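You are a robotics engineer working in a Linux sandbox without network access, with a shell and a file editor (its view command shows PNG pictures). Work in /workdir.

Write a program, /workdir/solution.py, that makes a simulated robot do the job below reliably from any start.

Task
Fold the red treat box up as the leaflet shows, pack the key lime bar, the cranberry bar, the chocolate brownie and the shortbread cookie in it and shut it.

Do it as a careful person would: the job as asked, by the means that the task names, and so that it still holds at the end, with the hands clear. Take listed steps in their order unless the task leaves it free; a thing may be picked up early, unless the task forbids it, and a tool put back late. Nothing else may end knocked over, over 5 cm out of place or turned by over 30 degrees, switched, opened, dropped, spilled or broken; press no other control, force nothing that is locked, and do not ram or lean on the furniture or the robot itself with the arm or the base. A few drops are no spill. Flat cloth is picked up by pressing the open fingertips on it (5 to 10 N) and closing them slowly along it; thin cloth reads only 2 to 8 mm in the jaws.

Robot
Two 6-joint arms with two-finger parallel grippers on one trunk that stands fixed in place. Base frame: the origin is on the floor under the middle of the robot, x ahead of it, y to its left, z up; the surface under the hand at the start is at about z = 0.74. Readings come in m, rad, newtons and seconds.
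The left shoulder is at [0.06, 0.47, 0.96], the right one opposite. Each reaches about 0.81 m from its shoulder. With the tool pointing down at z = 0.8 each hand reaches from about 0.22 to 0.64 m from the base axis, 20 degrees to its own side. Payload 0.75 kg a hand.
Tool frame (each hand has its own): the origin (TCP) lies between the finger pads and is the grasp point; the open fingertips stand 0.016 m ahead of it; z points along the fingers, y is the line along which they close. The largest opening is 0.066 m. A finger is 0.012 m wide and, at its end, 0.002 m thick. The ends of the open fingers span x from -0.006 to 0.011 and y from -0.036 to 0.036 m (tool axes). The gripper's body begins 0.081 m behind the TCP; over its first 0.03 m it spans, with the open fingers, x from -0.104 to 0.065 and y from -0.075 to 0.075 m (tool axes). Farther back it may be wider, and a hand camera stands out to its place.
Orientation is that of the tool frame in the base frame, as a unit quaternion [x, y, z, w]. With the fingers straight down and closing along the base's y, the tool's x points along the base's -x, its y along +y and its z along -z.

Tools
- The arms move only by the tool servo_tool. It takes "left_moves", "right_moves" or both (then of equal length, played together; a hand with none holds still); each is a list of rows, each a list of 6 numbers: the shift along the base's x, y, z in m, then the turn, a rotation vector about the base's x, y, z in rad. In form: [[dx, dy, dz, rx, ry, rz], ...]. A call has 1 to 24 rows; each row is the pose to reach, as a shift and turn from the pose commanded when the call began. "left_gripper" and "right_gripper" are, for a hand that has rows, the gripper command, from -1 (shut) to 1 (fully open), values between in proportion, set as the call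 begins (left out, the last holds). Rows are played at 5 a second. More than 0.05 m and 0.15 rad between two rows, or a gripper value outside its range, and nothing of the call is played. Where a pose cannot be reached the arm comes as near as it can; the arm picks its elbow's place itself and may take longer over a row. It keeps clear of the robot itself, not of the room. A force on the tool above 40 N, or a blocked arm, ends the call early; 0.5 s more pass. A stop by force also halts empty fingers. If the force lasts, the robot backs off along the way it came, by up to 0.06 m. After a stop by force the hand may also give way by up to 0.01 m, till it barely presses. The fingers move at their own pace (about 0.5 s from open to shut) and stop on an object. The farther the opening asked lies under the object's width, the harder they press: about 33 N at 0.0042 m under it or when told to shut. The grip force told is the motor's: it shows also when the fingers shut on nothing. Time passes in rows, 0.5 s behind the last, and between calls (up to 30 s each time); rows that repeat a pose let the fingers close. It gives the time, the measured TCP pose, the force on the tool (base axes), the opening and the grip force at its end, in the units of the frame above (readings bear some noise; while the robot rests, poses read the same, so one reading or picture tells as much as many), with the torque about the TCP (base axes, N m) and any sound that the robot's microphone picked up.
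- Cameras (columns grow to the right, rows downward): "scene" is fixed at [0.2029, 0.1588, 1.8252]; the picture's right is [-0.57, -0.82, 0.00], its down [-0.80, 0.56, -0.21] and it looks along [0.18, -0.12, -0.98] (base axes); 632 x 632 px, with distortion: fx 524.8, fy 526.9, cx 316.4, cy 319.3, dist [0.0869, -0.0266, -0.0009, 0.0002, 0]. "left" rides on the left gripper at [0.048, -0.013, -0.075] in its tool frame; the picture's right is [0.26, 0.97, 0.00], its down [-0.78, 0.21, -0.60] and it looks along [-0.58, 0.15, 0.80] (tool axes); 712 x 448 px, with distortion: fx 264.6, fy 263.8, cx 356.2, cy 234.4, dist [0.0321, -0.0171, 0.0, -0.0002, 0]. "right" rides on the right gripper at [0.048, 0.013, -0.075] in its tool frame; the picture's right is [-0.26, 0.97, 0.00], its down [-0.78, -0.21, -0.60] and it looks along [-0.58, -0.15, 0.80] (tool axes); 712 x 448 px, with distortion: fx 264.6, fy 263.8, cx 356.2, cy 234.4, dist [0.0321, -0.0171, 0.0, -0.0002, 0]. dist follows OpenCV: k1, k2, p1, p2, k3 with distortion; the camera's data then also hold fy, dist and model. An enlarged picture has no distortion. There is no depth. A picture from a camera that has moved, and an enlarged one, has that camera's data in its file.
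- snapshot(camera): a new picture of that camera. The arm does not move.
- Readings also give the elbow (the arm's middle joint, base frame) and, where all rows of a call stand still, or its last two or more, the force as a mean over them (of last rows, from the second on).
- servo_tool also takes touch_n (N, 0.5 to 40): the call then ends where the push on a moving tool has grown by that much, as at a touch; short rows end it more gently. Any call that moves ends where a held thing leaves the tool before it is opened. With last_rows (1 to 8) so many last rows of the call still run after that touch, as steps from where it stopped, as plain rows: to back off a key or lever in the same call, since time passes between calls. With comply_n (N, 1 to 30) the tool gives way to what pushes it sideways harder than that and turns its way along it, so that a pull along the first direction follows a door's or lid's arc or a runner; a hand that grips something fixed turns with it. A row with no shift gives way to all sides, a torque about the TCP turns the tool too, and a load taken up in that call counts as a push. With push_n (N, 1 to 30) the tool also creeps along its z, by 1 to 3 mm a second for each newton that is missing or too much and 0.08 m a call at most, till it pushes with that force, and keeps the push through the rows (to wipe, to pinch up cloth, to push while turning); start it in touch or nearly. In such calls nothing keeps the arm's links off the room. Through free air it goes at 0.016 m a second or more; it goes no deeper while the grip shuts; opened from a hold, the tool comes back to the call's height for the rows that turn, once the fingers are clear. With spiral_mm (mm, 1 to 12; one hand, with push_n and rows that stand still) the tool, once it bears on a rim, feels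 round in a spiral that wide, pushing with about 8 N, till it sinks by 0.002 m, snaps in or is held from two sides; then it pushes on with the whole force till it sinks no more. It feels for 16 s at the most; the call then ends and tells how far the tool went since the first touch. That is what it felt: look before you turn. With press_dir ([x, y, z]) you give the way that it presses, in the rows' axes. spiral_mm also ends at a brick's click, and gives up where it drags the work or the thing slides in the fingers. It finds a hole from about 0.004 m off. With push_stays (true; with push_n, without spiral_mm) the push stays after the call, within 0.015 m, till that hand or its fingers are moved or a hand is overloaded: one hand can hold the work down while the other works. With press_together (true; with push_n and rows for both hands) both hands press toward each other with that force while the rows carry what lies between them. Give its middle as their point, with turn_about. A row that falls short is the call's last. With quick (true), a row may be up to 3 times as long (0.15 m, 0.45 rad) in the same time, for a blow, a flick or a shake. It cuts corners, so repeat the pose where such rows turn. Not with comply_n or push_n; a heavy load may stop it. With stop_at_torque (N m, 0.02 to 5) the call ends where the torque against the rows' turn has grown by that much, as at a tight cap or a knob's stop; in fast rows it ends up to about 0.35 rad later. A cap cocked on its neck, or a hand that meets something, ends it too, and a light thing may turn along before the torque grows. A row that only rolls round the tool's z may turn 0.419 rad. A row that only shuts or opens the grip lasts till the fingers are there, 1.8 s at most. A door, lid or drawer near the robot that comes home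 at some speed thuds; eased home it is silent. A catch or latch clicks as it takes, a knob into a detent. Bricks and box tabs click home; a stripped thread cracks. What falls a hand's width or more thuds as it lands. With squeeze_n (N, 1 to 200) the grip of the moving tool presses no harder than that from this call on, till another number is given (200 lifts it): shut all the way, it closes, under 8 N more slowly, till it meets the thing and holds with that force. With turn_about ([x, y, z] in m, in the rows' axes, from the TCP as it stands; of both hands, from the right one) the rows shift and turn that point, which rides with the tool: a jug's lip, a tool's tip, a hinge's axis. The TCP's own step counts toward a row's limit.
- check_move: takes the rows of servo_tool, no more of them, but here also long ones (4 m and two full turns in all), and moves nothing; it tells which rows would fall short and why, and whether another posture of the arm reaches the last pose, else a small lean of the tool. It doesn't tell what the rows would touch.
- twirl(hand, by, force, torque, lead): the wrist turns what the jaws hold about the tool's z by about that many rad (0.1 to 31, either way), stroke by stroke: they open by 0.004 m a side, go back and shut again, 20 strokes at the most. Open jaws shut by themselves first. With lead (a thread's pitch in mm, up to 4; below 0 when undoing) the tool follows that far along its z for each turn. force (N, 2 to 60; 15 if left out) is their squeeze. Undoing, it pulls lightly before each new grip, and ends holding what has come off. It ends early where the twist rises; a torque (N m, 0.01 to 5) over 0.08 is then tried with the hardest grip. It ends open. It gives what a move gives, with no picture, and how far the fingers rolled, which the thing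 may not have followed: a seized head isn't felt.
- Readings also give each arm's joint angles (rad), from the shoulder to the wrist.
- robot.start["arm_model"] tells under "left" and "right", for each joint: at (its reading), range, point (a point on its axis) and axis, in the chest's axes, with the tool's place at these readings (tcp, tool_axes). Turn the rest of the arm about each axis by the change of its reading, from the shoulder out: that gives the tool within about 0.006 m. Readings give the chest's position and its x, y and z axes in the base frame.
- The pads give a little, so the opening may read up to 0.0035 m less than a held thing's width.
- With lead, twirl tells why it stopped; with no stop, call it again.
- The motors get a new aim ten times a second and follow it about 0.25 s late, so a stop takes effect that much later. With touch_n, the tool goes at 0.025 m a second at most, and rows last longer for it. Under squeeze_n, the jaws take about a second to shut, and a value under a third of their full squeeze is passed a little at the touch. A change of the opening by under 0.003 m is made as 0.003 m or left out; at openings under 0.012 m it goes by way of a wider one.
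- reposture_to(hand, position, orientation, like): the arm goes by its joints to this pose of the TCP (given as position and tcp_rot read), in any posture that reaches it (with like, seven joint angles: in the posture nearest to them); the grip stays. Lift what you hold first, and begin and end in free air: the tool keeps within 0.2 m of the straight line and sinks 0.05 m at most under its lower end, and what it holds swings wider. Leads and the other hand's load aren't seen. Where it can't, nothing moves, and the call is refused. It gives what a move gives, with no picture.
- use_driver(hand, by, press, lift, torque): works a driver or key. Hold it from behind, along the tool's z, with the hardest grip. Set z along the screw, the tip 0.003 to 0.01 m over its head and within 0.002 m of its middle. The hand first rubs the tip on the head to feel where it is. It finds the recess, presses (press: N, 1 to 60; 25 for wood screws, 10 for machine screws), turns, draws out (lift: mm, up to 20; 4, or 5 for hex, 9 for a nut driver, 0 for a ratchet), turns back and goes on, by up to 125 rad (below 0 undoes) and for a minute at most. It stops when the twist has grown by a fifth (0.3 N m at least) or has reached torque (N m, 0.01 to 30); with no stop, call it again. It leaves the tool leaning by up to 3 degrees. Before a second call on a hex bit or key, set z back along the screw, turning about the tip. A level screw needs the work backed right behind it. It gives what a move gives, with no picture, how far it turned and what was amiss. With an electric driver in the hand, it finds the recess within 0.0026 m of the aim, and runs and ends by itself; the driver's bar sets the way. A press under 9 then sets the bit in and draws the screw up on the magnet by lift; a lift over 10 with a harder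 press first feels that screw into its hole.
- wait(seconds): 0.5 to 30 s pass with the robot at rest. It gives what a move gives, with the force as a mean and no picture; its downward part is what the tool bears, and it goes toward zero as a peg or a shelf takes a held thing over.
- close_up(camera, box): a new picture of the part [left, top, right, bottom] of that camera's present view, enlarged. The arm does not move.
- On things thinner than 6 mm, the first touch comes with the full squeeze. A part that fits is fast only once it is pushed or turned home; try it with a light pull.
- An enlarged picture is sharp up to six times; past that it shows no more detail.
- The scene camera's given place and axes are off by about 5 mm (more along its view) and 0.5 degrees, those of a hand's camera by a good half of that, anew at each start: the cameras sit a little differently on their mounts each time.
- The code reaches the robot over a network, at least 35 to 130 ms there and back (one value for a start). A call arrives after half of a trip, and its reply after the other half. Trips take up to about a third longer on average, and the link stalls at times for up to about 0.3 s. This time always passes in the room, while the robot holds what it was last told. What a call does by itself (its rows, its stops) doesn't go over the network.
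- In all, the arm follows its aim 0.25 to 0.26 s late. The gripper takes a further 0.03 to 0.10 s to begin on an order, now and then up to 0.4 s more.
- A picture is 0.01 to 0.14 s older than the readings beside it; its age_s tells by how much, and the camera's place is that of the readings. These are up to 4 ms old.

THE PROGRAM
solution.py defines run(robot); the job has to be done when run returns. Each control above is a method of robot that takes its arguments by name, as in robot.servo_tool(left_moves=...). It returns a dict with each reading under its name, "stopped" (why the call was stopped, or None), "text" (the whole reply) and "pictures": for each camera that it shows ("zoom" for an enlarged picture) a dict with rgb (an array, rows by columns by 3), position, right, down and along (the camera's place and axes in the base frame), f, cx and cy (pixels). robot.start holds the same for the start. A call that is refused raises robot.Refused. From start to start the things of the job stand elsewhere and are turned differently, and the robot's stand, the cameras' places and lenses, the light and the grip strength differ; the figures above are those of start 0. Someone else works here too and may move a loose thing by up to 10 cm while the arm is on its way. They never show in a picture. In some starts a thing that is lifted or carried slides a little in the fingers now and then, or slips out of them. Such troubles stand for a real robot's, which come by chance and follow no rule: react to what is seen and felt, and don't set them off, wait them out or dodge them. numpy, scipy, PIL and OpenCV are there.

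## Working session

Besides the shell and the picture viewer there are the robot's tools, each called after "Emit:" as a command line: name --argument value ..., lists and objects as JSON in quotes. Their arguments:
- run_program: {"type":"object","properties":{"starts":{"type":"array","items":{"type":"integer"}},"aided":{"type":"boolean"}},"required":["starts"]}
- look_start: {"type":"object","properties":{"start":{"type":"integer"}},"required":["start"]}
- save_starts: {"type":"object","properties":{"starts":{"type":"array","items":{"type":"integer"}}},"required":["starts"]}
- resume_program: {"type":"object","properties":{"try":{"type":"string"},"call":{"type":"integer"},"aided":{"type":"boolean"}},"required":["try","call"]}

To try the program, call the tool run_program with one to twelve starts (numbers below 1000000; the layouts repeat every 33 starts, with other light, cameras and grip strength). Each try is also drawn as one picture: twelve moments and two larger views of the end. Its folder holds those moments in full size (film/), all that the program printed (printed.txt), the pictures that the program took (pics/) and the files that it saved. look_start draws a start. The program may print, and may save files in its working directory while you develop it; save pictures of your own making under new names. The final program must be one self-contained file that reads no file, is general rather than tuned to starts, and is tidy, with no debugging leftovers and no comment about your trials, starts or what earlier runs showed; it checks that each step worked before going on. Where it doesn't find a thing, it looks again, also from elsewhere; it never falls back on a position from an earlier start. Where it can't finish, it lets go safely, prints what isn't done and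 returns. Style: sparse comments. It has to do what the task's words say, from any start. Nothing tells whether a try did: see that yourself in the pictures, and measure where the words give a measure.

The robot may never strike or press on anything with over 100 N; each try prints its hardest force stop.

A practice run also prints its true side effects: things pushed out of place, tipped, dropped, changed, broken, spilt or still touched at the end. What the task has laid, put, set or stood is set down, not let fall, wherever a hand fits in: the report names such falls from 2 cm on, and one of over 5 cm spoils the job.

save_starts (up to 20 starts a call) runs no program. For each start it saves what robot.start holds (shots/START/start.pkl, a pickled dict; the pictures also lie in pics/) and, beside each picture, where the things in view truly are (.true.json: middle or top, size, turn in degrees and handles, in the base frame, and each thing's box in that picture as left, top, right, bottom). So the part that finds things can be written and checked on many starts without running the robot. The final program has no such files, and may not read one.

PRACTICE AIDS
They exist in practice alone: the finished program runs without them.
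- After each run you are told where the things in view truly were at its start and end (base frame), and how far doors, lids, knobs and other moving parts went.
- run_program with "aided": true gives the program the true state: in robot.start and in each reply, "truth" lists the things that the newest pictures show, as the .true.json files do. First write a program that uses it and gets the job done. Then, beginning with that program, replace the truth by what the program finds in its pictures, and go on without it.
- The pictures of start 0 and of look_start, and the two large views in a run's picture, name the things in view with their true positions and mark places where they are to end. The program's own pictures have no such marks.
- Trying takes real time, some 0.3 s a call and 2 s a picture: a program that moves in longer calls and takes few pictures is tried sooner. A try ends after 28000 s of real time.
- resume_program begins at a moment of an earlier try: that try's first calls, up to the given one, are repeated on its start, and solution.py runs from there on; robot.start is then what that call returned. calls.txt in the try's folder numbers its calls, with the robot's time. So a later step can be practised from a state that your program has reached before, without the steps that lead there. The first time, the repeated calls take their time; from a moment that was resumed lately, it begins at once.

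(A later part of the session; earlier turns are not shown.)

```bash
cd /workdir && cat tools/dry3.py | head -70; cat lib/e_pack.py
```

```text
# kinematic clearance check with faked vision: dry3.py START [stage ...]
import sys,pickle,os,json,glob,numpy as np
from scipy.spatial import cKDTree
from scipy.spatial.transform import Rotation as Rot
G={}; exec(compile(''.join(open(f'/workdir/lib/{n}.py').read() for n in ('a_core','b_see','b_treat','c_bench','d_fold','e_pack','f_job')),'solution.py','exec'),G); globals().update({k:v for k,v in G.items() if not k.startswith('__')})
S=int(sys.argv[1]); st=pickle.load(open(f'/workdir/shots/{S}/start.pkl','rb')); T={}
for fn in glob.glob(f'/workdir/shots/{S}/pics/000_*.true.json'):
    d=json.load(open(fn)); T.update({t['name']:t for t in (d['things'] if isinstance(d,dict) else d)})
src=open('/workdir/tools/dry2.py').read(); exec(src[src.index('def grid'):src.index('class Fake')])
class Fake:
    Refused=RuntimeError; start=st; w={'left':0.066,'right':0.066}; t=0
    def reply(s):
        r=dict(st,clock=s.t,stopped=None,text='',heard='click click')
        for a in j.body.arms.values():
            h=a.name; p,R=a.chain(a.aim)[:2]; r[h+'_position']=list(p); r[h+'_tcp_rot']=list(Rot.from_matrix(R).as_quat()); r[h+'_joint angles']=list(np.insert(a.aim,2,0)); r[h+'_gripper_width']=s.w[h]
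        return r
    def reposture_to(s,hand,like,**k): next(a for a in j.body.arms.values() if a.name==hand).aim=np.delete(like,2); s.t+=2.5; return s.reply()
    def servo_tool(s,**k): s.t+=0.6+0.2*max(len(v) for n,v in k.items() if 'moves' in n); return s.reply()
    def wait(s,seconds): s.t+=seconds; return s.reply()
f=Fake(); j=Job(f); t=T['red treat box']; REV=abs(t['yaw'])<90; B0=Box([*t['centre'][:2],0.74],rot(UP*np.radians(t['yaw']))@np.diag([-1 if REV else 1,1,1]))
W={n:Treat(n,[*T[n]['centre'][:2],0.74],np.radians(T[n]['yaw'])) for n in TREATS}; SC=View(st['pictures']['scene']); CUR=[None]
Bench.view=lambda s,*a:SC; Bench.locate=lambda s,o=():s.box.angles.update(o[0] if o else {}); Bench.survey=lambda s:(s.chart(SC),s.rest('rear','front'),REV and s.body.swap(),setattr(s,'box',B0),paint(s),s.chart(SC),s.rest(*HANDS),print('edge',s.edge))
def paint(s): s.table[np.ix_((MAP_X>0.3)&(MAP_X<0.6),(MAP_Y>(-0.56 if REV else -0.46))&(MAP_Y<float(os.environ.get('EDGE',{29:0.385,62:0.385,95:0.385,3:0.6,7:0.6,18:0.555,16:0.5,19:0.52}.get(S,0.48)))))]=1
def stands(s,n,a,*k): s.box.angles[n]=a; return True
Job.ear_angle=lambda s,n:s.box.angles[n]
if os.environ.get('SHIFT'):
    for h,a in j.body.arms.items(): a.shift=np.array(eval(os.environ['SHIFT']))*[1,INWARD[h],1]/1000
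Bench.stands=stands; G['fit_view']=lambda *a:(None,0); cal=Bench.calibrate; Bench.calibrate=lambda s,h:cal(s,h) or True
Packing.mind_neighbours=lambda *a:None
def ft(v,n,*a,**k): CUR[0]=n; return Treat(n,W[n].p,W[n].yaw),0.9
G['find_treat']=ft; mt=Packing.move_treat
def move_treat(s,h,n,goal,way,angles,turn):
    print('   move',h,n[:3],W[n].p[:2].round(3),goal[:2].round(3),angles,round(np.degrees(turn))); mt(s,h,n,goal,way,angles,turn); W[n]=s.treats[n]
Packing.move_treat=move_treat
dn=Packing.draw_nearer
def draw_nearer(s,h,t,g):
    dn(s,h,t,g); W[t.name]=Treat(t.name,s.body[h].goal().p*[1,1,0]+UP*0.74,t.yaw); print('   drawn',t.name,t.p[:2].round(2),W[t.name].p[:2].round(2))
Packing.draw_nearer=draw_nearer
if os.environ.get("OFF"):
    db=Folding.drag_box; x,y,a=eval(os.environ["OFF"]); Job.in_place=lambda s,*k:getattr(s,"dragged",0)
    def drag(s): db(s); s.dragged=1; s.box=Box(s.place.at(x,y),rot(UP*np.radians(a))@s.place.R,s.box.angles)
    Folding.drag_box=drag
if os.environ.get("RETRY"):
    rf=Folding.roll_front; Folding.roll_front=lambda s:(rf(s),s.seat_tabs(),s.rest("front"),rf(s))
rk=Folding.rock
def rock(s,h,n,*a):
    rk(s,h,n,*a)
    if n=='floor': s.box.angles|=dict(back=s.box.angles['floor'],floor=0)
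Folding.rock=rock
if os.environ.get('PIN'): G['PIN_LID']=eval(os.environ['PIN'])
DYN=os.environ.get('DYN'); M={}; play0=Body.play
def note(k,v,info=''):
    if k not in M or v<M[k][0]: M[k]=(v,info)
def play(b,rows,grip=None,**o):
    if os.environ.get('V'): print(sys._getframe(2).f_code.co_name,{h:b[h].pose(r[-1][0]).p.round(3) for h,r in rows.items()})
    for h,w in (grip or {}).items(): f.w[b[h].name]=W[CUR[0]].width if o.get('squeeze_n')==SQUEEZE else w+0.007 if 11<o.get('squeeze_n',0)<18 else w
    tag=sys._getframe(1); names=[]
    while tag and len(names)<4:
        if tag.f_code.co_name not in ('move','<module>','anchor','travel'): names.append(f'{tag.f_code.co_name}')
        tag=tag.f_back
    tag='<'.join(names[:2]); T=cKDTree(j.box.cloud()); C={h:cloud(b[h].name,f.w[b[h].name]) for h in HANDS}
    for i in range(0,max([len(r) for r in rows.values()]+[0]),2):
        V={}
        for h in HANDS:
            a=b[h]; q=rows[h][min(i,len(rows[h])-1)][0] if h in rows else a.aim; p,R,_,pts=a.chain(q); p=p+a.shift; pts=pts+a.shift; body,fin=(c@R.T+p for c in C[h])
            fore=pts[2]+(pts[3]-pts[2])*np.linspace(0,1,16)[:,None]; V[h]=np.vstack([body,fin]),fore
            if h in rows:
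                note('table',body[:,2].min()-0.74,tag); note('box',min(T.query(body)[0].min(),T.query(fore)[0].min()-0.035),tag); A=np.vstack([body,fin])
                if 'dry' in o: note('fingers',T.query(fin)[0].min(),tag)
                note('leaflet',(0.60+0.55*(A[:,2]-0.74)-A[:,0]).min(),tag); note('lim',np.minimum(q-a.range[:,0],a.range[:,1]-q).min()/1000*57.3,tag)


# ---------------------------------------------------------------- handling the treats

BITE, SQUEEZE = 0.0045, 4
# The slants of a grasp, along a treat and across it, for which there is room in the open and in the box (degrees).
OPEN, NARROW = ((0, 10, 20, 30, 40, 45), (0, 8, -8, 14, -14)), ((0, 8, 15, 22), (0,))
# The room that the hands need around the box while they fold it (mm).
ROOM = [(s * x, y) for x, y in ((60, -230), (170, -140), (170, 290), (60, 370)) for s in (1, -1)]
LOOKOUTS = [(0.26, 0.4, 0.98), (0.42, 0.31, 0.95), (0.3, 0.2, 1.0), (0.44, 0.22, 0.98)]


def heading(v):
    return np.arctan2(v[1], v[0])


def depth_in(hull, point):
    return cv2.pointPolygonTest(hull, (float(point[0]), float(point[1])), True)


class Packing(Bench):
    """Finding, moving and packing the treats."""

    def nearer_hand(self, p):
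        return "front" if self.place.local(p)[1] < 145 else "rear"

    def search(self, names):
        """Finds these treats, from one lookout after another."""
        best, views = dict.fromkeys(names, (0.12, None)), []
        first = self.nearer_hand(self.treats[names[0]].p) if names[0] in self.treats else "front"
        for pair in (LOOKOUTS[:2], LOOKOUTS[2:]):
            for hand in (first, OTHER[first]):
                for spot in pair:
                    if min(score for score, _ in best.values()) < 0.4:
                        p = np.array(spot) * [1, -self.body[hand].sense, 1]
                        self.hover(hand, Pose(p, leaning(self.body[hand], p, 0)))
                        views.append(self.view(hand))
                        for name in names:
                            treat, score = find_treat(views[-1], name, self.box)
                            best[name] = max(best[name], (score, treat), key=lambda pair: pair[0])
                self.rest(hand)
        for name, (score, treat) in best.items():
            if treat is None:
                treat, score = find_treat(self.view("scene"), name, self.box)
                if score < 0.12:
                    raise Trouble(f"the {name} was not found")
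            self.treats[name] = treat
        for view in views:
            self.chart(view)

    def grasp(self, treat, turn, lean, cant):
        """The pose that takes the treat across, turned and slanted along it and across it (degrees)."""
        along, across = rot(UP * (treat.yaw + np.radians(turn))).T[:2]
        R = frame(along * np.tan(np.radians(lean)) + across * np.tan(np.radians(cant)) - UP, across)
        height = BITE + 0.02 * abs(sin(cant)) - 0.002 * abs(sin(lean))
        return touching(treat.p + UP * height + R[:, 2] * [0.005, 0.005, 0], R)

    def path(self, treat, goal):
        """The places that a treat is carried through: low, but clear of the other treats and of the box."""
        points = np.linspace(treat.p, goal, 4 + int(np.linalg.norm(goal - treat.p) / 0.025))
        cloud = np.vstack([self.box.cloud(), *[[*corner, TABLE + TALL + 0.006] for other in self.treats.values()
                                               if other is not treat for corner in other.outline()]])
        gaps = np.linalg.norm(points[:, None, :2] - cloud[:, :2], axis=2)
        points[:, 2] = np.maximum((cloud[:, 2] + 0.014 - np.maximum(gaps - 0.055, 0) * 1.5).max(1), TABLE + 0.026)
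        return np.vstack([points, goal])

    def route(self, treat, grasp, path, turn):
        """The hand's poses along the path, turning the treat by this much on the way."""
        turns = [rot(UP * turn * part) for part in np.append(np.linspace(0, 1, len(path) - 1), 1)]
        return [Pose(p + R @ (grasp.p - treat.p), R @ grasp.R) for p, R in zip(path, turns)]

    def blindness(self, grasp):
        """How often a treat was not seen where it should be from over such a grasp."""
        return sum(np.linalg.norm(old.p - grasp.p) < 0.015 and np.linalg.norm(rotvec(old.R.T @ grasp.R)) < 0.7
                   for old in self.blind)

    def plan(self, hand, treat, goal, way, slants):
        """The best way to take the treat and bring it to the goal with its length along way: the grasp's angles and
        the turn. None if there is none."""
        arm, path, options = self.body[hand], self.path(treat, goal), []
        cloud = self.box.cloud()
        walls = np.vstack([cloud[cloud[:, 2] > TABLE + 0.01, :2], arm.shoulder[:2]])
        others = [other.outline().astype(np.float32) for other in self.treats.values() if other is not treat]
        margin = unit((treat.p - arm.shoulder) * [1, 1, 0]) * 0.01
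        step = 30 if treat.round else 90 if treat.length == treat.width else 180
        for angles in product(range(0, 360, step), *slants):
            pose = self.grasp(treat, *angles)
            q = arm.solve(pose)
            fingers = [pose.p + pose.R @ [x, side * y, z] for x in (-0.008, 0.007) for side in (1, -1)
                       for y, z in ((0.033, 0), (0.041, -0.016))]
            gap = min([-depth_in(outline, finger) for outline in others for finger in fingers], default=1)
            if (q is None or gap < 0.003 or q[1] > arm.range[1, 1] - 0.08 or self.intrusion(hand, q)
                    or (pose.p + HAND @ pose.R.T)[:, 2].min() < TABLE + 0.03
                    or any(arm.solve(pose.shifted(by)) is None for by in (UP * 0.08, margin))):
                continue
            gap = min(gap, *[np.linalg.norm(walls - finger[:2], axis=1).min() for finger in fingers])
            short = (heading(way) - treat.yaw - np.radians(angles[0]) + np.pi) % (2 * np.pi) - np.pi
            for turn in (short, short - np.copysign(2 * np.pi, short)):
                poses = [pose.shifted(UP * 0.08), pose, *self.route(treat, pose, path, turn)]
                # What stands at the back of the table leans away.
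                corners = np.vstack([pose.p + HAND @ pose.R.T for pose in poses])
                corners[:, 0] = np.maximum(corners[:, 0] - 0.5 * (corners[:, 2] - TABLE), 0.36)
                risk = max(0.02 - self.margins(corners).min(), 0) + max(0.012 - gap, 0) * 5
                effort = abs(angles[1]) / 10 + abs(angles[2]) / 4 + abs(turn) * 0.3 + self.blindness(pose) * 3
                options.append((effort + risk * 100, angles, turn, poses))
        for _, angles, turn, poses in sorted(options, key=lambda option: option[0]):
            try:
                rows = self.body.trace(hand, poses[1:], (arm.solve(poses[0]), np.zeros(3)))
            except Trouble:
                continue
            awkward = any(self.intrusion(hand, q) or abs(q[4]) < 0.15 for q, _ in rows)
            if rows[-1][0][1] < arm.range[1, 1] - 0.13 and not awkward:
                return angles, turn
        return None

    def mind_neighbours(self, view, treat):
        """Makes sure that no other treat has come to lie next to this one."""
        for name in sorted(set(TREATS) - self.packed - {treat.name}):
            seen, score = find_treat(view, name, self.box, treat.p, 0.08)
            known = [other.p for other in self.treats.values()]
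            if score > 0.3 and np.linalg.norm(np.array(known) - seen.p, axis=1).min() > 0.025:
                self.treats[name] = seen
                raise Trouble(f"the {name} has been moved")

    def confirm(self, view, treat, grasp, slack):
        """The treat as seen from over the grasp, provided that it still lies within slack of its place."""
        name, period = treat.name, np.pi / 2 if treat.length == treat.width else np.pi
        seen, score = find_treat(view, name, self.box, treat.p, z=treat.p[2])
        twist = 0 if treat.round else (seen.yaw - treat.yaw + period / 2) % period - period / 2
        seen.yaw, self.treats[name] = treat.yaw + twist, seen
        if score < 0.15 or np.linalg.norm(seen.p - treat.p) > slack or abs(twist) > slack * 20:
            # Glare or shadow may be the reason as well, so another grasp is preferred if it is found here again.
            self.blind.append(grasp)
            if score < 0.15:
                del self.treats[name]
            raise Trouble(f"the {name} is no longer seen in its place")
        return seen

    def move_treat(self, hand, name, goal, way, angles, turn):
        """Takes a treat as planned, once a close look shows it there, and sets it down at the goal."""
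        arm, treat = self.body[hand], self.treats[name]
        grasp, yaw = self.grasp(treat, *angles), treat.yaw + turn
        self.approach(hand, grasp, 0.066, 0.08)
        view = self.view(hand)
        treat = self.confirm(view, treat, grasp, 0.03)
        self.mind_neighbours(view, treat)
        grasp = self.grasp(treat, *angles)
        self.body.move(**{hand: [(grasp.shifted(UP * 0.024), 0.02)]})
        if not self.blindness(grasp):
            treat = self.confirm(self.view(hand), treat, grasp, 0.008)
            grasp = self.grasp(treat, *angles)
        self.body.move(**{hand: [grasp.shifted(UP * 0.024), (grasp, 0.006)]})
        poses = self.route(treat, grasp, self.path(treat, goal), yaw - treat.yaw)
        rows = self.body.trace(hand, [(poses[0], 0.012), *poses[1:-1], (poses[-1].shifted(UP * 0.012), 0.015),
                                      (poses[-1], 0.004)])
        self.body.grip(hand, 0, SQUEEZE, 12)
        del self.treats[name]
        try:
            if not treat.width - 0.012 < arm.opening < treat.width + 0.007:
                raise Trouble(f"the {name} is not in the fingers")
            self.body.play({hand: rows}, holding=True)
        except Trouble:
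            self.put_back(hand, [grasp, *poses[:-1]])
            raise
        self.treats[name] = Treat(name, goal, heading(way))
        self.body.open(hand, treat.width + 0.009)
        self.body.move(**{hand: [(poses[-1].shifted(UP * 0.024), 0.008),
                                 *[pose.shifted(UP * 0.02) for pose in poses[-2::-1] if pose.p[2] > TABLE + 0.045]]})

    def put_back(self, hand, poses):
        """After a mishap: takes what may still be in the fingers back along its way, and raises the hand."""
        arm = self.body[hand]
        self.body.grip(hand, 0, SQUEEZE, 8)
        if arm.opening > 0.025:
            reached = np.argmin([np.linalg.norm(pose.p - arm.actual().p) for pose in poses])
            self.body.move(**{hand: [*poses[reached:0:-1], (poses[0], 0.005)]})
        self.body.open(hand, 0.064)
        here = arm.actual()
        self.body.move(**{hand: [here.shifted(UP * np.clip(TABLE + 0.09 - here.p[2], 0.03, 0.08))]})

    def room(self, corners=ROOM):
        """The part of the table that the box needs on the way to its place, together with these corners there."""
        box, place = self.box, self.place
        between = Box((box.p + place.p) / 2, rot(rotvec(place.R @ box.R.T) / 2) @ box.R, box.angles)
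        points = np.vstack([*[place.at(*corner) for corner in corners], *box.slabs(), *between.slabs(),
                            *place.folded(box.angles).slabs()])
        return cv2.convexHull(points[:, :2].astype(np.float32))

    def stranded(self, name):
        """Whether the treat lies by a hand that cannot reach its place in the box."""
        arm = self.body[self.nearer_hand(self.treats[name].p)]
        return np.linalg.norm((self.place.at(*TREATS[name][3]) - arm.shoulder)[:2]) > 0.625

    def free_spot(self, hand, name, room):
        """A place on the table within the hand's easy reach, clear of the room and of the other treats."""
        spots = np.array([(x, y, TABLE) for x in MAP_X[::2] if 0.32 < x < 0.6 for y in MAP_Y[::2]])
        spots = spots[abs(np.linalg.norm((spots - self.body[hand].shoulder)[:, :2], axis=1) - 0.41) < 0.14]
        clear = np.min([self.margins(spots) - 0.04, self.edge - 0.1 - spots[:, 1],
                        [-depth_in(room, p) - 0.036 for p in spots],
                        *[np.linalg.norm(spots - other.p, axis=1) - 0.08
                          for other in self.treats.values() if other.name != name]], 0)
        return spots[np.argmax(np.minimum(clear, 0.012) - 0.03 * np.linalg.norm(spots - self.treats[name].p, axis=1))]

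    def park(self, name, room):
        """Moves a treat to a free place from where it is easily taken."""
        if name not in self.treats:
            self.search([name])
        treat = self.treats[name]
        hand = self.nearer_hand(treat.p)
        goal = self.free_spot(hand, name, room)
        way = goal - self.body[hand].shoulder
        plan = self.plan(hand, treat, goal, way, OPEN)
        if plan is None:
            self.draw_nearer(hand, self.treats.pop(name), goal)
        else:
            self.move_treat(hand, name, goal, way, *plan)

    def draw_nearer(self, hand, treat, goal):
        """Draws a treat that the fingers cannot take where it lies into the open, under a light fingertip."""
        arm, card = self.body[hand], self.box.cloud()[:, :2]

        def reach(p):
            return np.linalg.norm((p - arm.shoulder)[:2])

        def drawbacks(by):
            end, way = treat.p + by, np.linspace(treat.p + by / 4, treat.p + by, 6)[:, :2]
            gaps = np.array([np.linalg.norm(way - other.p[:2], axis=1).min() for other in self.treats.values()])
            faults = [reach(end) - 0.55, end[1] - self.edge + 0.1, 0.04 - self.margins(end),
                      0.04 - np.linalg.norm(way[:, None] - card, axis=2).min(), *(0.15 - 2 * gaps)]
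            return np.linalg.norm(end - goal) + 5 * np.maximum(faults, 0).sum()

        inward = min((np.array([cos(a), sin(a), 0]) * length
                      for a in range(0, 360, 15) for length in (0.05, 0.08, 0.11)), key=drawbacks)
        for slant in product((0, 15, 30, 40), (0, -90 * arm.sense)):
            start, end = (touching(p + UP * TALL, leaning(arm, p, np.interp(reach(p), [0.56, 0.72], [8, 48]), *slant))
                          for p in (treat.p + unit(inward) * 0.008, treat.p + inward))
            q = arm.solve(start)
            if q is not None and not self.intrusion(hand, q):
                break
        else:
            raise Trouble(f"the {treat.name} cannot be reached")
        self.approach(hand, start, 0, 0.025)
        self.press(3, **{hand: start})
        for _ in range(3):
            # Close to the shoulder, so light a force is lost in a millimetre or two.
            sunk = UP * min(arm.actual().p[2] - start.p[2], 0)
            start, end = start.shifted(sunk), end.shifted(sunk)
            self.body.move(**{hand: [start.pressing(-UP * 3)]})
        self.body.move(**{hand: [(end.pressing(unit(inward) - UP * 3), 0.006)]})
        self.lift(hand)

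    def bring(self, name, spot, slants):
        """Puts a treat on this spot of the box and tells so; one that lies awkwardly is only brought nearer."""
        if name not in self.treats:
            self.search([name])
        treat = self.treats[name]
        hand = self.nearer_hand(treat.p)
        goal, way = self.box.at(*spot, CARD * 1000), self.box.way(0, INWARD[hand])
        plan = self.plan(hand, treat, goal, way, slants)
        if plan is None:
            corners = np.vstack(self.box.slabs())
            corners = np.vstack([corners + self.box.way(0, -0.03), corners])
            self.park(name, cv2.convexHull(corners[:, :2].astype(np.float32)))
        else:
            self.move_treat(hand, name, goal, way, *plan)
        return plan is not None

    def stow(self, name):
        if self.bring(name, TREATS[name][3], NARROW):
            self.packed.add(name)

    def draw_back(self, name):
        """Shifts a bar in the box away from the front wall, where the lid's flap has to go."""
        treat, way = self.treats[name], self.box.way(0, 1)
        grasp = self.grasp(treat, 0 if np.cos(treat.yaw - heading(way)) > 0 else 180, 5, 0)
        goal = grasp.shifted(way * (-25 - self.box.local(treat.p)[1]) / 1000)
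        self.approach("front", grasp, treat.width + 0.01, 0.08)
        self.body.move(front=[(grasp.shifted(UP * 0.024), 0.02), (grasp, 0.006)])
        self.body.grip("front", 0, SQUEEZE, 12)
        self.body.move(front=[(pose, 0.003) for pose in (grasp.shifted(UP * 0.003), goal.shifted(UP * 0.003), goal)])
        self.body.open("front", treat.width + 0.009)
        self.body.move(front=[(goal.shifted(UP * 0.024), 0.008), goal.shifted(UP * 0.08)])

    def look_inside(self):
        """Sees from above whether the packed treats lie in the box, and forgets those that do not."""
        unseen = set(self.packed)
        for y, lean in ((-45, 12), (-20, 5), (-70, 28)):
            if unseen:
                self.approach("front", Pose(self.box.at(0, y, 130), self.box.tool(0, lean, (0, -1))), 0.066, 0)
                view = self.view("front")
            for name in sorted(unseen):
                treat, score = find_treat(view, name, self.box, self.box.p, 0.075, TABLE + CARD)
                if score > 0.1 and np.all(abs(self.box.local(treat.p)[:2]) < [70, 62]):
                    self.treats[name] = treat
                    unseen.remove(name)
        for name in unseen:
            self.packed.remove(name)
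            del self.treats[name]
        self.rest("front")
```

```bash
cd /workdir && ./mk && cp solution.py old/solution_075.py && cp -r lib old/lib_075
```

```text
(no output)
```

Emit:
run_program --starts '[73,194,63,66,69,71,78,79,81,87,90,93]'

```text
start 73: the program ran to its end; ended at 1205 s after 620 calls; force stops 0; side effects: none; picture: runs/075_start73/film.png
truly, at the start (base frame, m): red treat box middle [0.437, 0.155, 0.741], turned 151.0 degrees; key lime bar middle [0.52, 0.416, 0.749], turned 129.0 degrees; red treat box inside top [0.437, 0.154, 0.743], turned 151.0 degrees; cranberry bar middle [0.354, 0.374, 0.749], turned 61.0 degrees; chocolate brownie middle [0.538, 0.507, 0.749], turned 63.0 degrees; shortbread cookie middle [0.436, -0.264, 0.749], turned 26.0 degrees; red treat box right lid wing middle [0.248, 0.021, 0.741], turned to 0.0 degrees (shut 90.0, open 0.0); red treat box lid middle [0.337, -0.025, 0.741], turned to -0.0 degrees (shut 90.0, open 0.0); red treat box lid flap middle [0.29, -0.109, 0.741], turned to 0.0 degrees (shut 90.0, open 0.0); red treat box right back ear middle [0.29, 0.117, 0.741], turned to 0.0 degrees (shut 90.0, open 0.0); red treat box back wall middle [0.386, 0.063, 0.741], turned to -0.0 degrees (shut 90.0, open 0.0); red treat box left lid wing middle [0.423, -0.077, 0.741], turned to 0.0 degrees (shut 90.0, open 0.0); red treat box left back ear middle [0.482, 0.009, 0.741], turned to 0.0 degrees (shut 90.0, open 0.0); red treat box right side middle [0.341, 0.209, 0.741], turned to 0.0 degrees (shut 90.0, open 0.0); red treat box right front ear middle [0.394, 0.303, 0.741], turned to -0.0 degrees (shut 90.0, open 0.0); red treat box left side middle [0.534, 0.101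, 0.741], turned to 0.0 degrees (shut 90.0, open 0.0)
truly, at the end (base frame, m): red treat box middle [0.407, 0.094, 0.741], turned -176.0 degrees; key lime bar middle [0.442, 0.122, 0.752], turned 94.0 degrees; red treat box inside top [0.407, 0.093, 0.743], turned -176.0 degrees; cranberry bar middle [0.363, 0.117, 0.752], turned 94.0 degrees; shortbread cookie middle [0.377, 0.047, 0.752], turned 149.0 degrees; red treat box wall top middle [0.402, 0.173, 0.789], turned to 94.5 degrees (shut 90.0, open 0.0); red treat box front wall middle [0.402, 0.176, 0.766], turned to 89.4 degrees (shut 90.0, open 0.0); red treat box lid flap middle [0.403, 0.165, 0.771], turned to 87.3 degrees (shut 90.0, open 0.0); red treat box inner wall middle [0.403, 0.169, 0.765], turned to 84.6 degrees (shut 90.0, open 0.0); red treat box left front ear middle [0.459, 0.176, 0.765], turned to 89.6 degrees (shut 90.0, open 0.0); red treat box right front ear middle [0.345, 0.169, 0.766], turned to 89.6 degrees (shut 90.0, open 0.0); red treat box lid middle [0.408, 0.087, 0.79], turned to 92.3 degrees (shut 90.0, open 0.0); red treat box left lid wing middle [0.488, 0.096, 0.772], turned to 94.4 degrees (shut 90.0, open 0.0); red treat box right lid wing middle [0.327, 0.085, 0.772], turned to 94.6 degrees (shut 90.0, open 0.0); red treat box left side middle [0.493, 0.1, 0.766], turned to 91.3 degrees (shut 90.0, open 0.0); red treat box right side middle [0.321, 0.089, 0.766], turned to 89.7 degrees (shut 90.0, open 0.0)
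truly, parts that move: red treat box right lid wing turns from 90 (shut) to 0 (open) degrees: 0 at the start, 0 to 164.4 on the way, 94.6 at the end; red treat box lid turns from 90 (shut) to 0 (open) degrees: -0 at the start, -0.9 to 92.3 on the way, 92.3 at the end; red treat box lid flap turns from 90 (shut) to 0 (open) degrees: 0 at the start, 0 to 139.7 on the way, 87.3 at the end; red treat box right back ear turns from 90 (shut) to 0 (open) degrees: 0 at the start, -45.8 to 158.3 on the way, 89.5 at the end; red treat box back wall turns from 90 (shut) to 0 (open) degrees: -0 at the start, -0.9 to 90.6 on the way, 87.4 at the end; red treat box left lid wing turns from 90 (shut) to 0 (open) degrees: 0 at the start, 0 to 163 on the way, 94.4 at the end; red treat box left back ear turns from 90 (shut) to 0 (open) degrees: 0 at the start, -70.8 to 155.6 on the way, 89.5 at the end; red treat box right side turns from 90 (shut) to 0 (open) degrees: 0 at the start, 0 to 151 on the way, 89.7 at the end
pack the key lime bar: the key lime bar is no longer seen in its place
The box is folded, packed and shut.

start 194: the program ran to its end; ended at 1125 s after 597 calls; force stops 4, the hardest at 40 N; side effects: none; picture: runs/075_start194/film.png
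truly, at the start (base frame, m): red treat box middle [0.419, 0.009, 0.741], turned -19.0 degrees; key lime bar middle [0.555, 0.346, 0.749], turned -1.0 degrees; red treat box inside top [0.42, 0.011, 0.743], turned -19.0 degrees; cranberry bar middle [0.722, 0.178, 0.749], turned -80.0 degrees; chocolate brownie middle [0.313, 0.301, 0.749], turned -35.0 degrees; shortbread cookie middle [0.519, -0.442, 0.749], turned -125.0 degrees; red treat box left lid wing middle [0.391, 0.24, 0.741], turned to 0.0 degrees (shut 90.0, open 0.0); red treat box lid middle [0.485, 0.204, 0.741], turned to 0.0 degrees (shut 90.0, open 0.0); red treat box lid flap middle [0.516, 0.295, 0.741], turned to 0.0 degrees (shut 90.0, open 0.0); red treat box left back ear middle [0.348, 0.144, 0.741], turned to 0.0 degrees (shut 90.0, open 0.0); red treat box back wall middle [0.453, 0.109, 0.741], turned to -0.0 degrees (shut 90.0, open 0.0); red treat box right lid wing middle [0.582, 0.175, 0.741], turned to 0.0 degrees (shut 90.0, open 0.0); red treat box right back ear middle [0.558, 0.073, 0.741], turned to 0.0 degrees (shut 90.0, open 0.0); red treat box left side middle [0.315, 0.044, 0.741], turned to 0.0 degrees (shut 90.0, open 0.0); red treat box left front ear middle [0.28, -0.057, 0.741], turned to -0.0 degrees (shut 90.0, open 0.0); red treat box front wall middle [0.386, -0.091, 0.741], turned to -0.0 degrees (shut 90.0, open 0.0)
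truly, at the end (base frame, m): red treat box middle [0.421, -0.1, 0.741], turned -5.0 degrees; key lime bar middle [0.454, -0.132, 0.752], turned 85.0 degrees; red treat box inside top [0.421, -0.099, 0.743], turned -5.0 degrees; cranberry bar middle [0.38, -0.123, 0.752], turned -94.0 degrees; chocolate brownie middle [0.457, -0.062, 0.752], turned -96.0 degrees; shortbread cookie middle [0.389, -0.053, 0.752], turned -130.0 degrees; red treat box wall top middle [0.414, -0.179, 0.789], turned to 93.9 degrees (shut 90.0, open 0.0); red treat box front wall middle [0.413, -0.182, 0.766], turned to 89.4 degrees (shut 90.0, open 0.0); red treat box lid flap middle [0.414, -0.17, 0.77], turned to 87.1 degrees (shut 90.0, open 0.0); red treat box inner wall middle [0.414, -0.175, 0.765], turned to 85.3 degrees (shut 90.0, open 0.0); red treat box left front ear middle [0.357, -0.173, 0.765], turned to 89.6 degrees (shut 90.0, open 0.0); red treat box right front ear middle [0.47, -0.184, 0.765], turned to 89.6 degrees (shut 90.0, open 0.0); flashlight battery middle [0.545, 0.561, 0.889], turned -90.0 degrees; red treat box lid middle [0.421, -0.093, 0.79], turned to 92.5 degrees (shut 90.0, open 0.0); red treat box left lid wing middle [0.34, -0.089, 0.771], turned to 90.7 degrees (shut 90.0, open 0.0); red treat box right lid wing middle [0.501, -0.104, 0.771], turned to 95.9 degrees (shut 90.0, open 0.0)
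truly, parts that move: red treat box left lid wing turns from 90 (shut) to 0 (open) degrees: 0 at the start, 0 to 155.1 on the way, 90.7 at the end; red treat box lid turns from 90 (shut) to 0 (open) degrees: 0 at the start, -0.9 to 92.5 on the way, 92.5 at the end; red treat box lid flap turns from 90 (shut) to 0 (open) degrees: 0 at the start, 0 to 142.2 on the way, 87.1 at the end; red treat box left back ear turns from 90 (shut) to 0 (open) degrees: 0 at the start, -58.9 to 160.1 on the way, 89.4 at the end; red treat box back wall turns from 90 (shut) to 0 (open) degrees: -0 at the start, -1.2 to 90.5 on the way, 87.4 at the end; red treat box right lid wing turns from 90 (shut) to 0 (open) degrees: 0 at the start, 0 to 163.4 on the way, 95.9 at the end; red treat box right back ear turns from 90 (shut) to 0 (open) degrees: 0 at the start, -66.5 to 152 on the way, 89.5 at the end; red treat box left side turns from 90 (shut) to 0 (open) degrees: 0 at the start, 0 to 154.7 on the way, 90.4 at the end
pass the key lime bar over: stopped (left hand): the force on the tool passed its limit at 40 N (the readings are from after the stop); the commanded pose is now the measured one
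pass the key lime bar over: stopped (left hand): the force on the tool passed its limit at 40 N (the readings are from after the stop); the commanded pose is now the measured one
pass the key lime bar over: stopped (left hand): the force on the tool passed its limit at 40 N (the readings are from after the stop); the commanded pose is now the measured one
pass the key lime bar over: stopped (left hand): the force on the tool passed its limit at 40 N (the readings are from after the stop); the commanded pose is now the measured one
The box is folded, packed and shut.

start 63: the program ran to its end; ended at 1175 s after 623 calls; force stops 0; side effects: none; picture: runs/075_start63/film.png
truly, at the start (base frame, m): red treat box middle [0.452, 0.079, 0.741], turned 148.0 degrees; key lime bar middle [0.556, 0.32, 0.749], turned -115.0 degrees; red treat box inside top [0.452, 0.077, 0.743], turned 148.0 degrees; cranberry bar middle [0.646, 0.33, 0.749], turned 76.0 degrees; chocolate brownie middle [0.41, 0.346, 0.749], turned 56.0 degrees; shortbread cookie middle [0.357, -0.297, 0.749], turned -18.0 degrees; red treat box right lid wing middle [0.256, -0.046, 0.741], turned to 0.0 degrees (shut 90.0, open 0.0); red treat box lid middle [0.343, -0.096, 0.741], turned to 0.0 degrees (shut 90.0, open 0.0); red treat box lid flap middle [0.293, -0.178, 0.741], turned to 0.0 degrees (shut 90.0, open 0.0); red treat box right back ear middle [0.303, 0.048, 0.741], turned to 0.0 degrees (shut 90.0, open 0.0); red treat box back wall middle [0.397, -0.011, 0.741], turned to -0.0 degrees (shut 90.0, open 0.0); red treat box left lid wing middle [0.427, -0.152, 0.741], turned to 0.0 degrees (shut 90.0, open 0.0); red treat box left back ear middle [0.491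, -0.069, 0.741], turned to 0.0 degrees (shut 90.0, open 0.0); red treat box right side middle [0.359, 0.137, 0.741], turned to 0.0 degrees (shut 90.0, open 0.0); red treat box left side middle [0.546, 0.02, 0.741], turned to 0.0 degrees (shut 90.0, open 0.0); red treat box right front ear middle [0.416, 0.228, 0.741], turned to -0.0 degrees (shut 90.0, open 0.0)
truly, at the end (base frame, m): red treat box middle [0.411, 0.097, 0.741], turned 177.0 degrees; red treat box inside top [0.411, 0.095, 0.743], turned 177.0 degrees; cranberry bar middle [0.371, 0.123, 0.752], turned -96.0 degrees; shortbread cookie middle [0.373, 0.058, 0.752], turned -19.0 degrees; red treat box wall top middle [0.414, 0.175, 0.789], turned to 94.6 degrees (shut 90.0, open 0.0); red treat box front wall middle [0.415, 0.179, 0.766], turned to 89.4 degrees (shut 90.0, open 0.0); red treat box lid flap middle [0.414, 0.167, 0.77], turned to 87.2 degrees (shut 90.0, open 0.0); red treat box inner wall middle [0.414, 0.172, 0.765], turned to 84.5 degrees (shut 90.0, open 0.0); red treat box left front ear middle [0.471, 0.173, 0.765], turned to 89.6 degrees (shut 90.0, open 0.0); red treat box lid middle [0.41, 0.09, 0.79], turned to 92.4 degrees (shut 90.0, open 0.0); red treat box right lid wing middle [0.33, 0.097, 0.771], turned to 95.2 degrees (shut 90.0, open 0.0); red treat box right side middle [0.324, 0.101, 0.766], turned to 89.8 degrees (shut 90.0, open 0.0); red treat box left lid wing middle [0.489, 0.089, 0.771], turned to 99.3 degrees (shut 90.0, open 0.0); red treat box left side middle [0.497, 0.093, 0.766], turned to 91.3 degrees (shut 90.0, open 0.0); red treat box right back ear middle [0.347, 0.022, 0.766], turned to 89.7 degrees (shut 90.0, open 0.0); red treat box back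 wall middle [0.407, 0.014, 0.766], turned to 87.4 degrees (shut 90.0, open 0.0)
truly, parts that move: red treat box right lid wing turns from 90 (shut) to 0 (open) degrees: 0 at the start, 0 to 160.8 on the way, 95.2 at the end; red treat box lid turns from 90 (shut) to 0 (open) degrees: 0 at the start, -0.7 to 92.4 on the way, 92.4 at the end; red treat box lid flap turns from 90 (shut) to 0 (open) degrees: 0 at the start, 0 to 117.2 on the way, 87.2 at the end; red treat box right back ear turns from 90 (shut) to 0 (open) degrees: 0 at the start, -43.5 to 155.1 on the way, 89.7 at the end; red treat box back wall turns from 90 (shut) to 0 (open) degrees: -0 at the start, -1.4 to 90.5 on the way, 87.4 at the end; red treat box left lid wing turns from 90 (shut) to 0 (open) degrees: 0 at the start, 0 to 168.1 on the way, 99.3 at the end; red treat box left back ear turns from 90 (shut) to 0 (open) degrees: 0 at the start, -70.9 to 151.5 on the way, 89.5 at the end; red treat box right side turns from 90 (shut) to 0 (open) degrees: 0 at the start, 0 to 150.4 on the way, 89.8 at the end
pack the key lime bar: the key lime bar is no longer seen in its place
The box is folded, packed and shut.

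start 66: the program ran to its end; ended at 977 s after 516 calls; force stops 0; side effects: none; picture: runs/075_start66/film.png
truly, at the start (base frame, m): red treat box middle [0.443, 0.096, 0.741], turned 146.0 degrees; key lime bar middle [0.417, 0.365, 0.749], turned 121.0 degrees; red treat box inside top [0.442, 0.094, 0.743], turned 146.0 degrees; cranberry bar middle [0.524, 0.394, 0.749], turned 125.0 degrees; chocolate brownie middle [0.645, 0.373, 0.749], turned 21.0 degrees; shortbread cookie middle [0.35, -0.414, 0.749], turned 43.0 degrees; red treat box right front ear middle [0.413, 0.247, 0.741], turned to -0.0 degrees (shut 90.0, open 0.0); red treat box right side middle [0.352, 0.158, 0.741], turned to 0.0 degrees (shut 90.0, open 0.0); red treat box front wall middle [0.503, 0.183, 0.741], turned to -0.0 degrees (shut 90.0, open 0.0); red treat box wall top middle [0.518, 0.206, 0.741], turned to -0.0 degrees (shut 90.0, open 0.0); red treat box inner wall middle [0.534, 0.228, 0.741], turned to 0.0 degrees (shut 90.0, open 0.0); red treat box right lid wing middle [0.242, -0.02, 0.741], turned to 0.0 degrees (shut 90.0, open 0.0); red treat box lid middle [0.326, -0.074, 0.741], turned to -0.0 degrees (shut 90.0, open 0.0); red treat box right back ear middle [0.292, 0.071, 0.741], turned to 0.0 degrees (shut 90.0, open 0.0); red treat box back wall middle [0.383, 0.009, 0.741], turned to -0.0 degrees (shut 90.0, open 0.0); red treat box lid flap middle [0.272, -0.153, 0.741], turned to 0.0 degrees (shut 90.0, open 0.0)
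truly, at the end (base frame, m): red treat box middle [0.43, 0.088, 0.741], turned -179.0 degrees; key lime bar middle [0.467, 0.115, 0.752], turned 91.0 degrees; red treat box inside top [0.431, 0.086, 0.743], turned -179.0 degrees; cranberry bar middle [0.391, 0.111, 0.752], turned 91.0 degrees; chocolate brownie middle [0.463, 0.041, 0.752], turned 1.0 degrees; shortbread cookie middle [0.399, 0.044, 0.752], turned 172.0 degrees; red treat box wall top middle [0.429, 0.166, 0.789], turned to 94.7 degrees (shut 90.0, open 0.0); red treat box front wall middle [0.429, 0.17, 0.766], turned to 89.4 degrees (shut 90.0, open 0.0); red treat box lid flap middle [0.429, 0.158, 0.772], turned to 87.7 degrees (shut 90.0, open 0.0); red treat box right front ear middle [0.372, 0.165, 0.765], turned to 89.6 degrees (shut 90.0, open 0.0); red treat box inner wall middle [0.429, 0.163, 0.765], turned to 84.4 degrees (shut 90.0, open 0.0); red treat box left front ear middle [0.486, 0.167, 0.765], turned to 89.6 degrees (shut 90.0, open 0.0); red treat box lid middle [0.431, 0.081, 0.791], turned to 91.8 degrees (shut 90.0, open 0.0); red treat box right lid wing middle [0.35, 0.082, 0.772], turned to 95.7 degrees (shut 90.0, open 0.0); red treat box right side middle [0.344, 0.086, 0.766], turned to 91.1 degrees (shut 90.0, open 0.0); red treat box left lid wing middle [0.51, 0.086, 0.772], turned to 96.6 degrees (shut 90.0, open 0.0)
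truly, parts that move: red treat box right front ear turns from 90 (shut) to 0 (open) degrees: -0 at the start, -55.8 to 152.1 on the way, 89.6 at the end; red treat box right side turns from 90 (shut) to 0 (open) degrees: 0 at the start, 0 to 153.8 on the way, 91.1 at the end; red treat box front wall turns from 90 (shut) to 0 (open) degrees: -0 at the start, -0.2 to 90.7 on the way, 89.4 at the end; red treat box wall top turns from 90 (shut) to 0 (open) degrees: -0 at the start, -0 to 99.1 on the way, 94.7 at the end; red treat box inner wall turns from 90 (shut) to 0 (open) degrees: 0 at the start, 0 to 102.8 on the way, 84.4 at the end; red treat box right lid wing turns from 90 (shut) to 0 (open) degrees: 0 at the start, 0 to 161.4 on the way, 95.7 at the end; red treat box lid turns from 90 (shut) to 0 (open) degrees: -0 at the start, -1 to 91.8 on the way, 91.8 at the end; red treat box right back ear turns from 90 (shut) to 0 (open) degrees: 0 at the start, -55.8 to 156.4 on the way, 90.1 at the end
The box is folded, packed and shut.

start 69: the program ran to its end; ended at 1029 s after 550 calls; force stops 0; side effects: none; picture: runs/075_start69/film.png
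truly, at the start (base frame, m): red treat box middle [0.505, 0.157, 0.741], turned 173.0 degrees; key lime bar middle [0.346, 0.375, 0.749], turned -109.0 degrees; red treat box inside top [0.505, 0.155, 0.743], turned 173.0 degrees; cranberry bar middle [0.614, 0.514, 0.749], turned -165.0 degrees; chocolate brownie middle [0.404, 0.469, 0.749], turned -91.0 degrees; shortbread cookie middle [0.399, -0.293, 0.749], turned 171.0 degrees; red treat box right lid wing middle [0.38, -0.039, 0.741], turned to 0.0 degrees (shut 90.0, open 0.0); red treat box right back ear middle [0.383, 0.066, 0.741], turned to 0.0 degrees (shut 90.0, open 0.0); red treat box right front ear middle [0.408, 0.277, 0.741], turned to -0.0 degrees (shut 90.0, open 0.0); red treat box inner wall middle [0.524, 0.316, 0.741], turned to 0.0 degrees (shut 90.0, open 0.0); red treat box wall top middle [0.521, 0.289, 0.741], turned to -0.0 degrees (shut 90.0, open 0.0); red treat box front wall middle [0.517, 0.262, 0.741], turned to -0.0 degrees (shut 90.0, open 0.0); red treat box lid middle [0.48, -0.048, 0.741], turned to 0.0 degrees (shut 90.0, open 0.0); red treat box right side middle [0.395, 0.17, 0.741], turned to 0.0 degrees (shut 90.0, open 0.0); red treat box back wall middle [0.492, 0.052, 0.741], turned to -0.0 degrees (shut 90.0, open 0.0); red treat box lid flap middle [0.469, -0.143, 0.741], turned to 0.0 degrees (shut 90.0, open 0.0)
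truly, at the end (base frame, m): red treat box middle [0.416, 0.092, 0.741], turned -178.0 degrees; key lime bar middle [0.455, 0.121, 0.752], turned -90.0 degrees; red treat box inside top [0.416, 0.09, 0.743], turned -178.0 degrees; shortbread cookie middle [0.382, 0.048, 0.752], turned -64.0 degrees; red treat box wall top middle [0.413, 0.17, 0.789], turned to 94.6 degrees (shut 90.0, open 0.0); red treat box front wall middle [0.413, 0.174, 0.766], turned to 89.4 degrees (shut 90.0, open 0.0); red treat box lid flap middle [0.413, 0.162, 0.769], turned to 86.7 degrees (shut 90.0, open 0.0); red treat box inner wall middle [0.413, 0.166, 0.765], turned to 84.5 degrees (shut 90.0, open 0.0); red treat box right front ear middle [0.356, 0.168, 0.765], turned to 89.6 degrees (shut 90.0, open 0.0); red treat box left front ear middle [0.47, 0.172, 0.765], turned to 89.6 degrees (shut 90.0, open 0.0); red treat box lid middle [0.416, 0.085, 0.789], turned to 92.9 degrees (shut 90.0, open 0.0); red treat box right lid wing middle [0.335, 0.085, 0.771], turned to 93.5 degrees (shut 90.0, open 0.0); red treat box right side middle [0.33, 0.088, 0.766], turned to 90.6 degrees (shut 90.0, open 0.0); red treat box left lid wing middle [0.496, 0.091, 0.771], turned to 96.9 degrees (shut 90.0, open 0.0); red treat box left side middle [0.502, 0.095, 0.766], turned to 90.8 degrees (shut 90.0, open 0.0); red treat box right back ear middle [0.36, 0.011, 0.765], turned to 89.4 degrees (shut 90.0, open 0.0)
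truly, parts that move: red treat box right lid wing turns from 90 (shut) to 0 (open) degrees: 0 at the start, 0 to 158.9 on the way, 93.5 at the end; red treat box right back ear turns from 90 (shut) to 0 (open) degrees: 0 at the start, -53.8 to 158.2 on the way, 89.4 at the end; red treat box right front ear turns from 90 (shut) to 0 (open) degrees: -0 at the start, -53.8 to 150.7 on the way, 89.6 at the end; red treat box inner wall turns from 90 (shut) to 0 (open) degrees: 0 at the start, 0 to 107 on the way, 84.5 at the end; red treat box wall top turns from 90 (shut) to 0 (open) degrees: -0 at the start, -4 to 98.5 on the way, 94.6 at the end; red treat box front wall turns from 90 (shut) to 0 (open) degrees: -0 at the start, -2.1 to 90.6 on the way, 89.4 at the end; red treat box lid turns from 90 (shut) to 0 (open) degrees: 0 at the start, -0.8 to 92.9 on the way, 92.9 at the end; red treat box right side turns from 90 (shut) to 0 (open) degrees: 0 at the start, 0 to 153.2 on the way, 90.6 at the end
The box is folded, packed and shut.

start 71: the program ran to its end; ended at 977 s after 543 calls; force stops 0; side effects: none; picture: runs/075_start71/film.png
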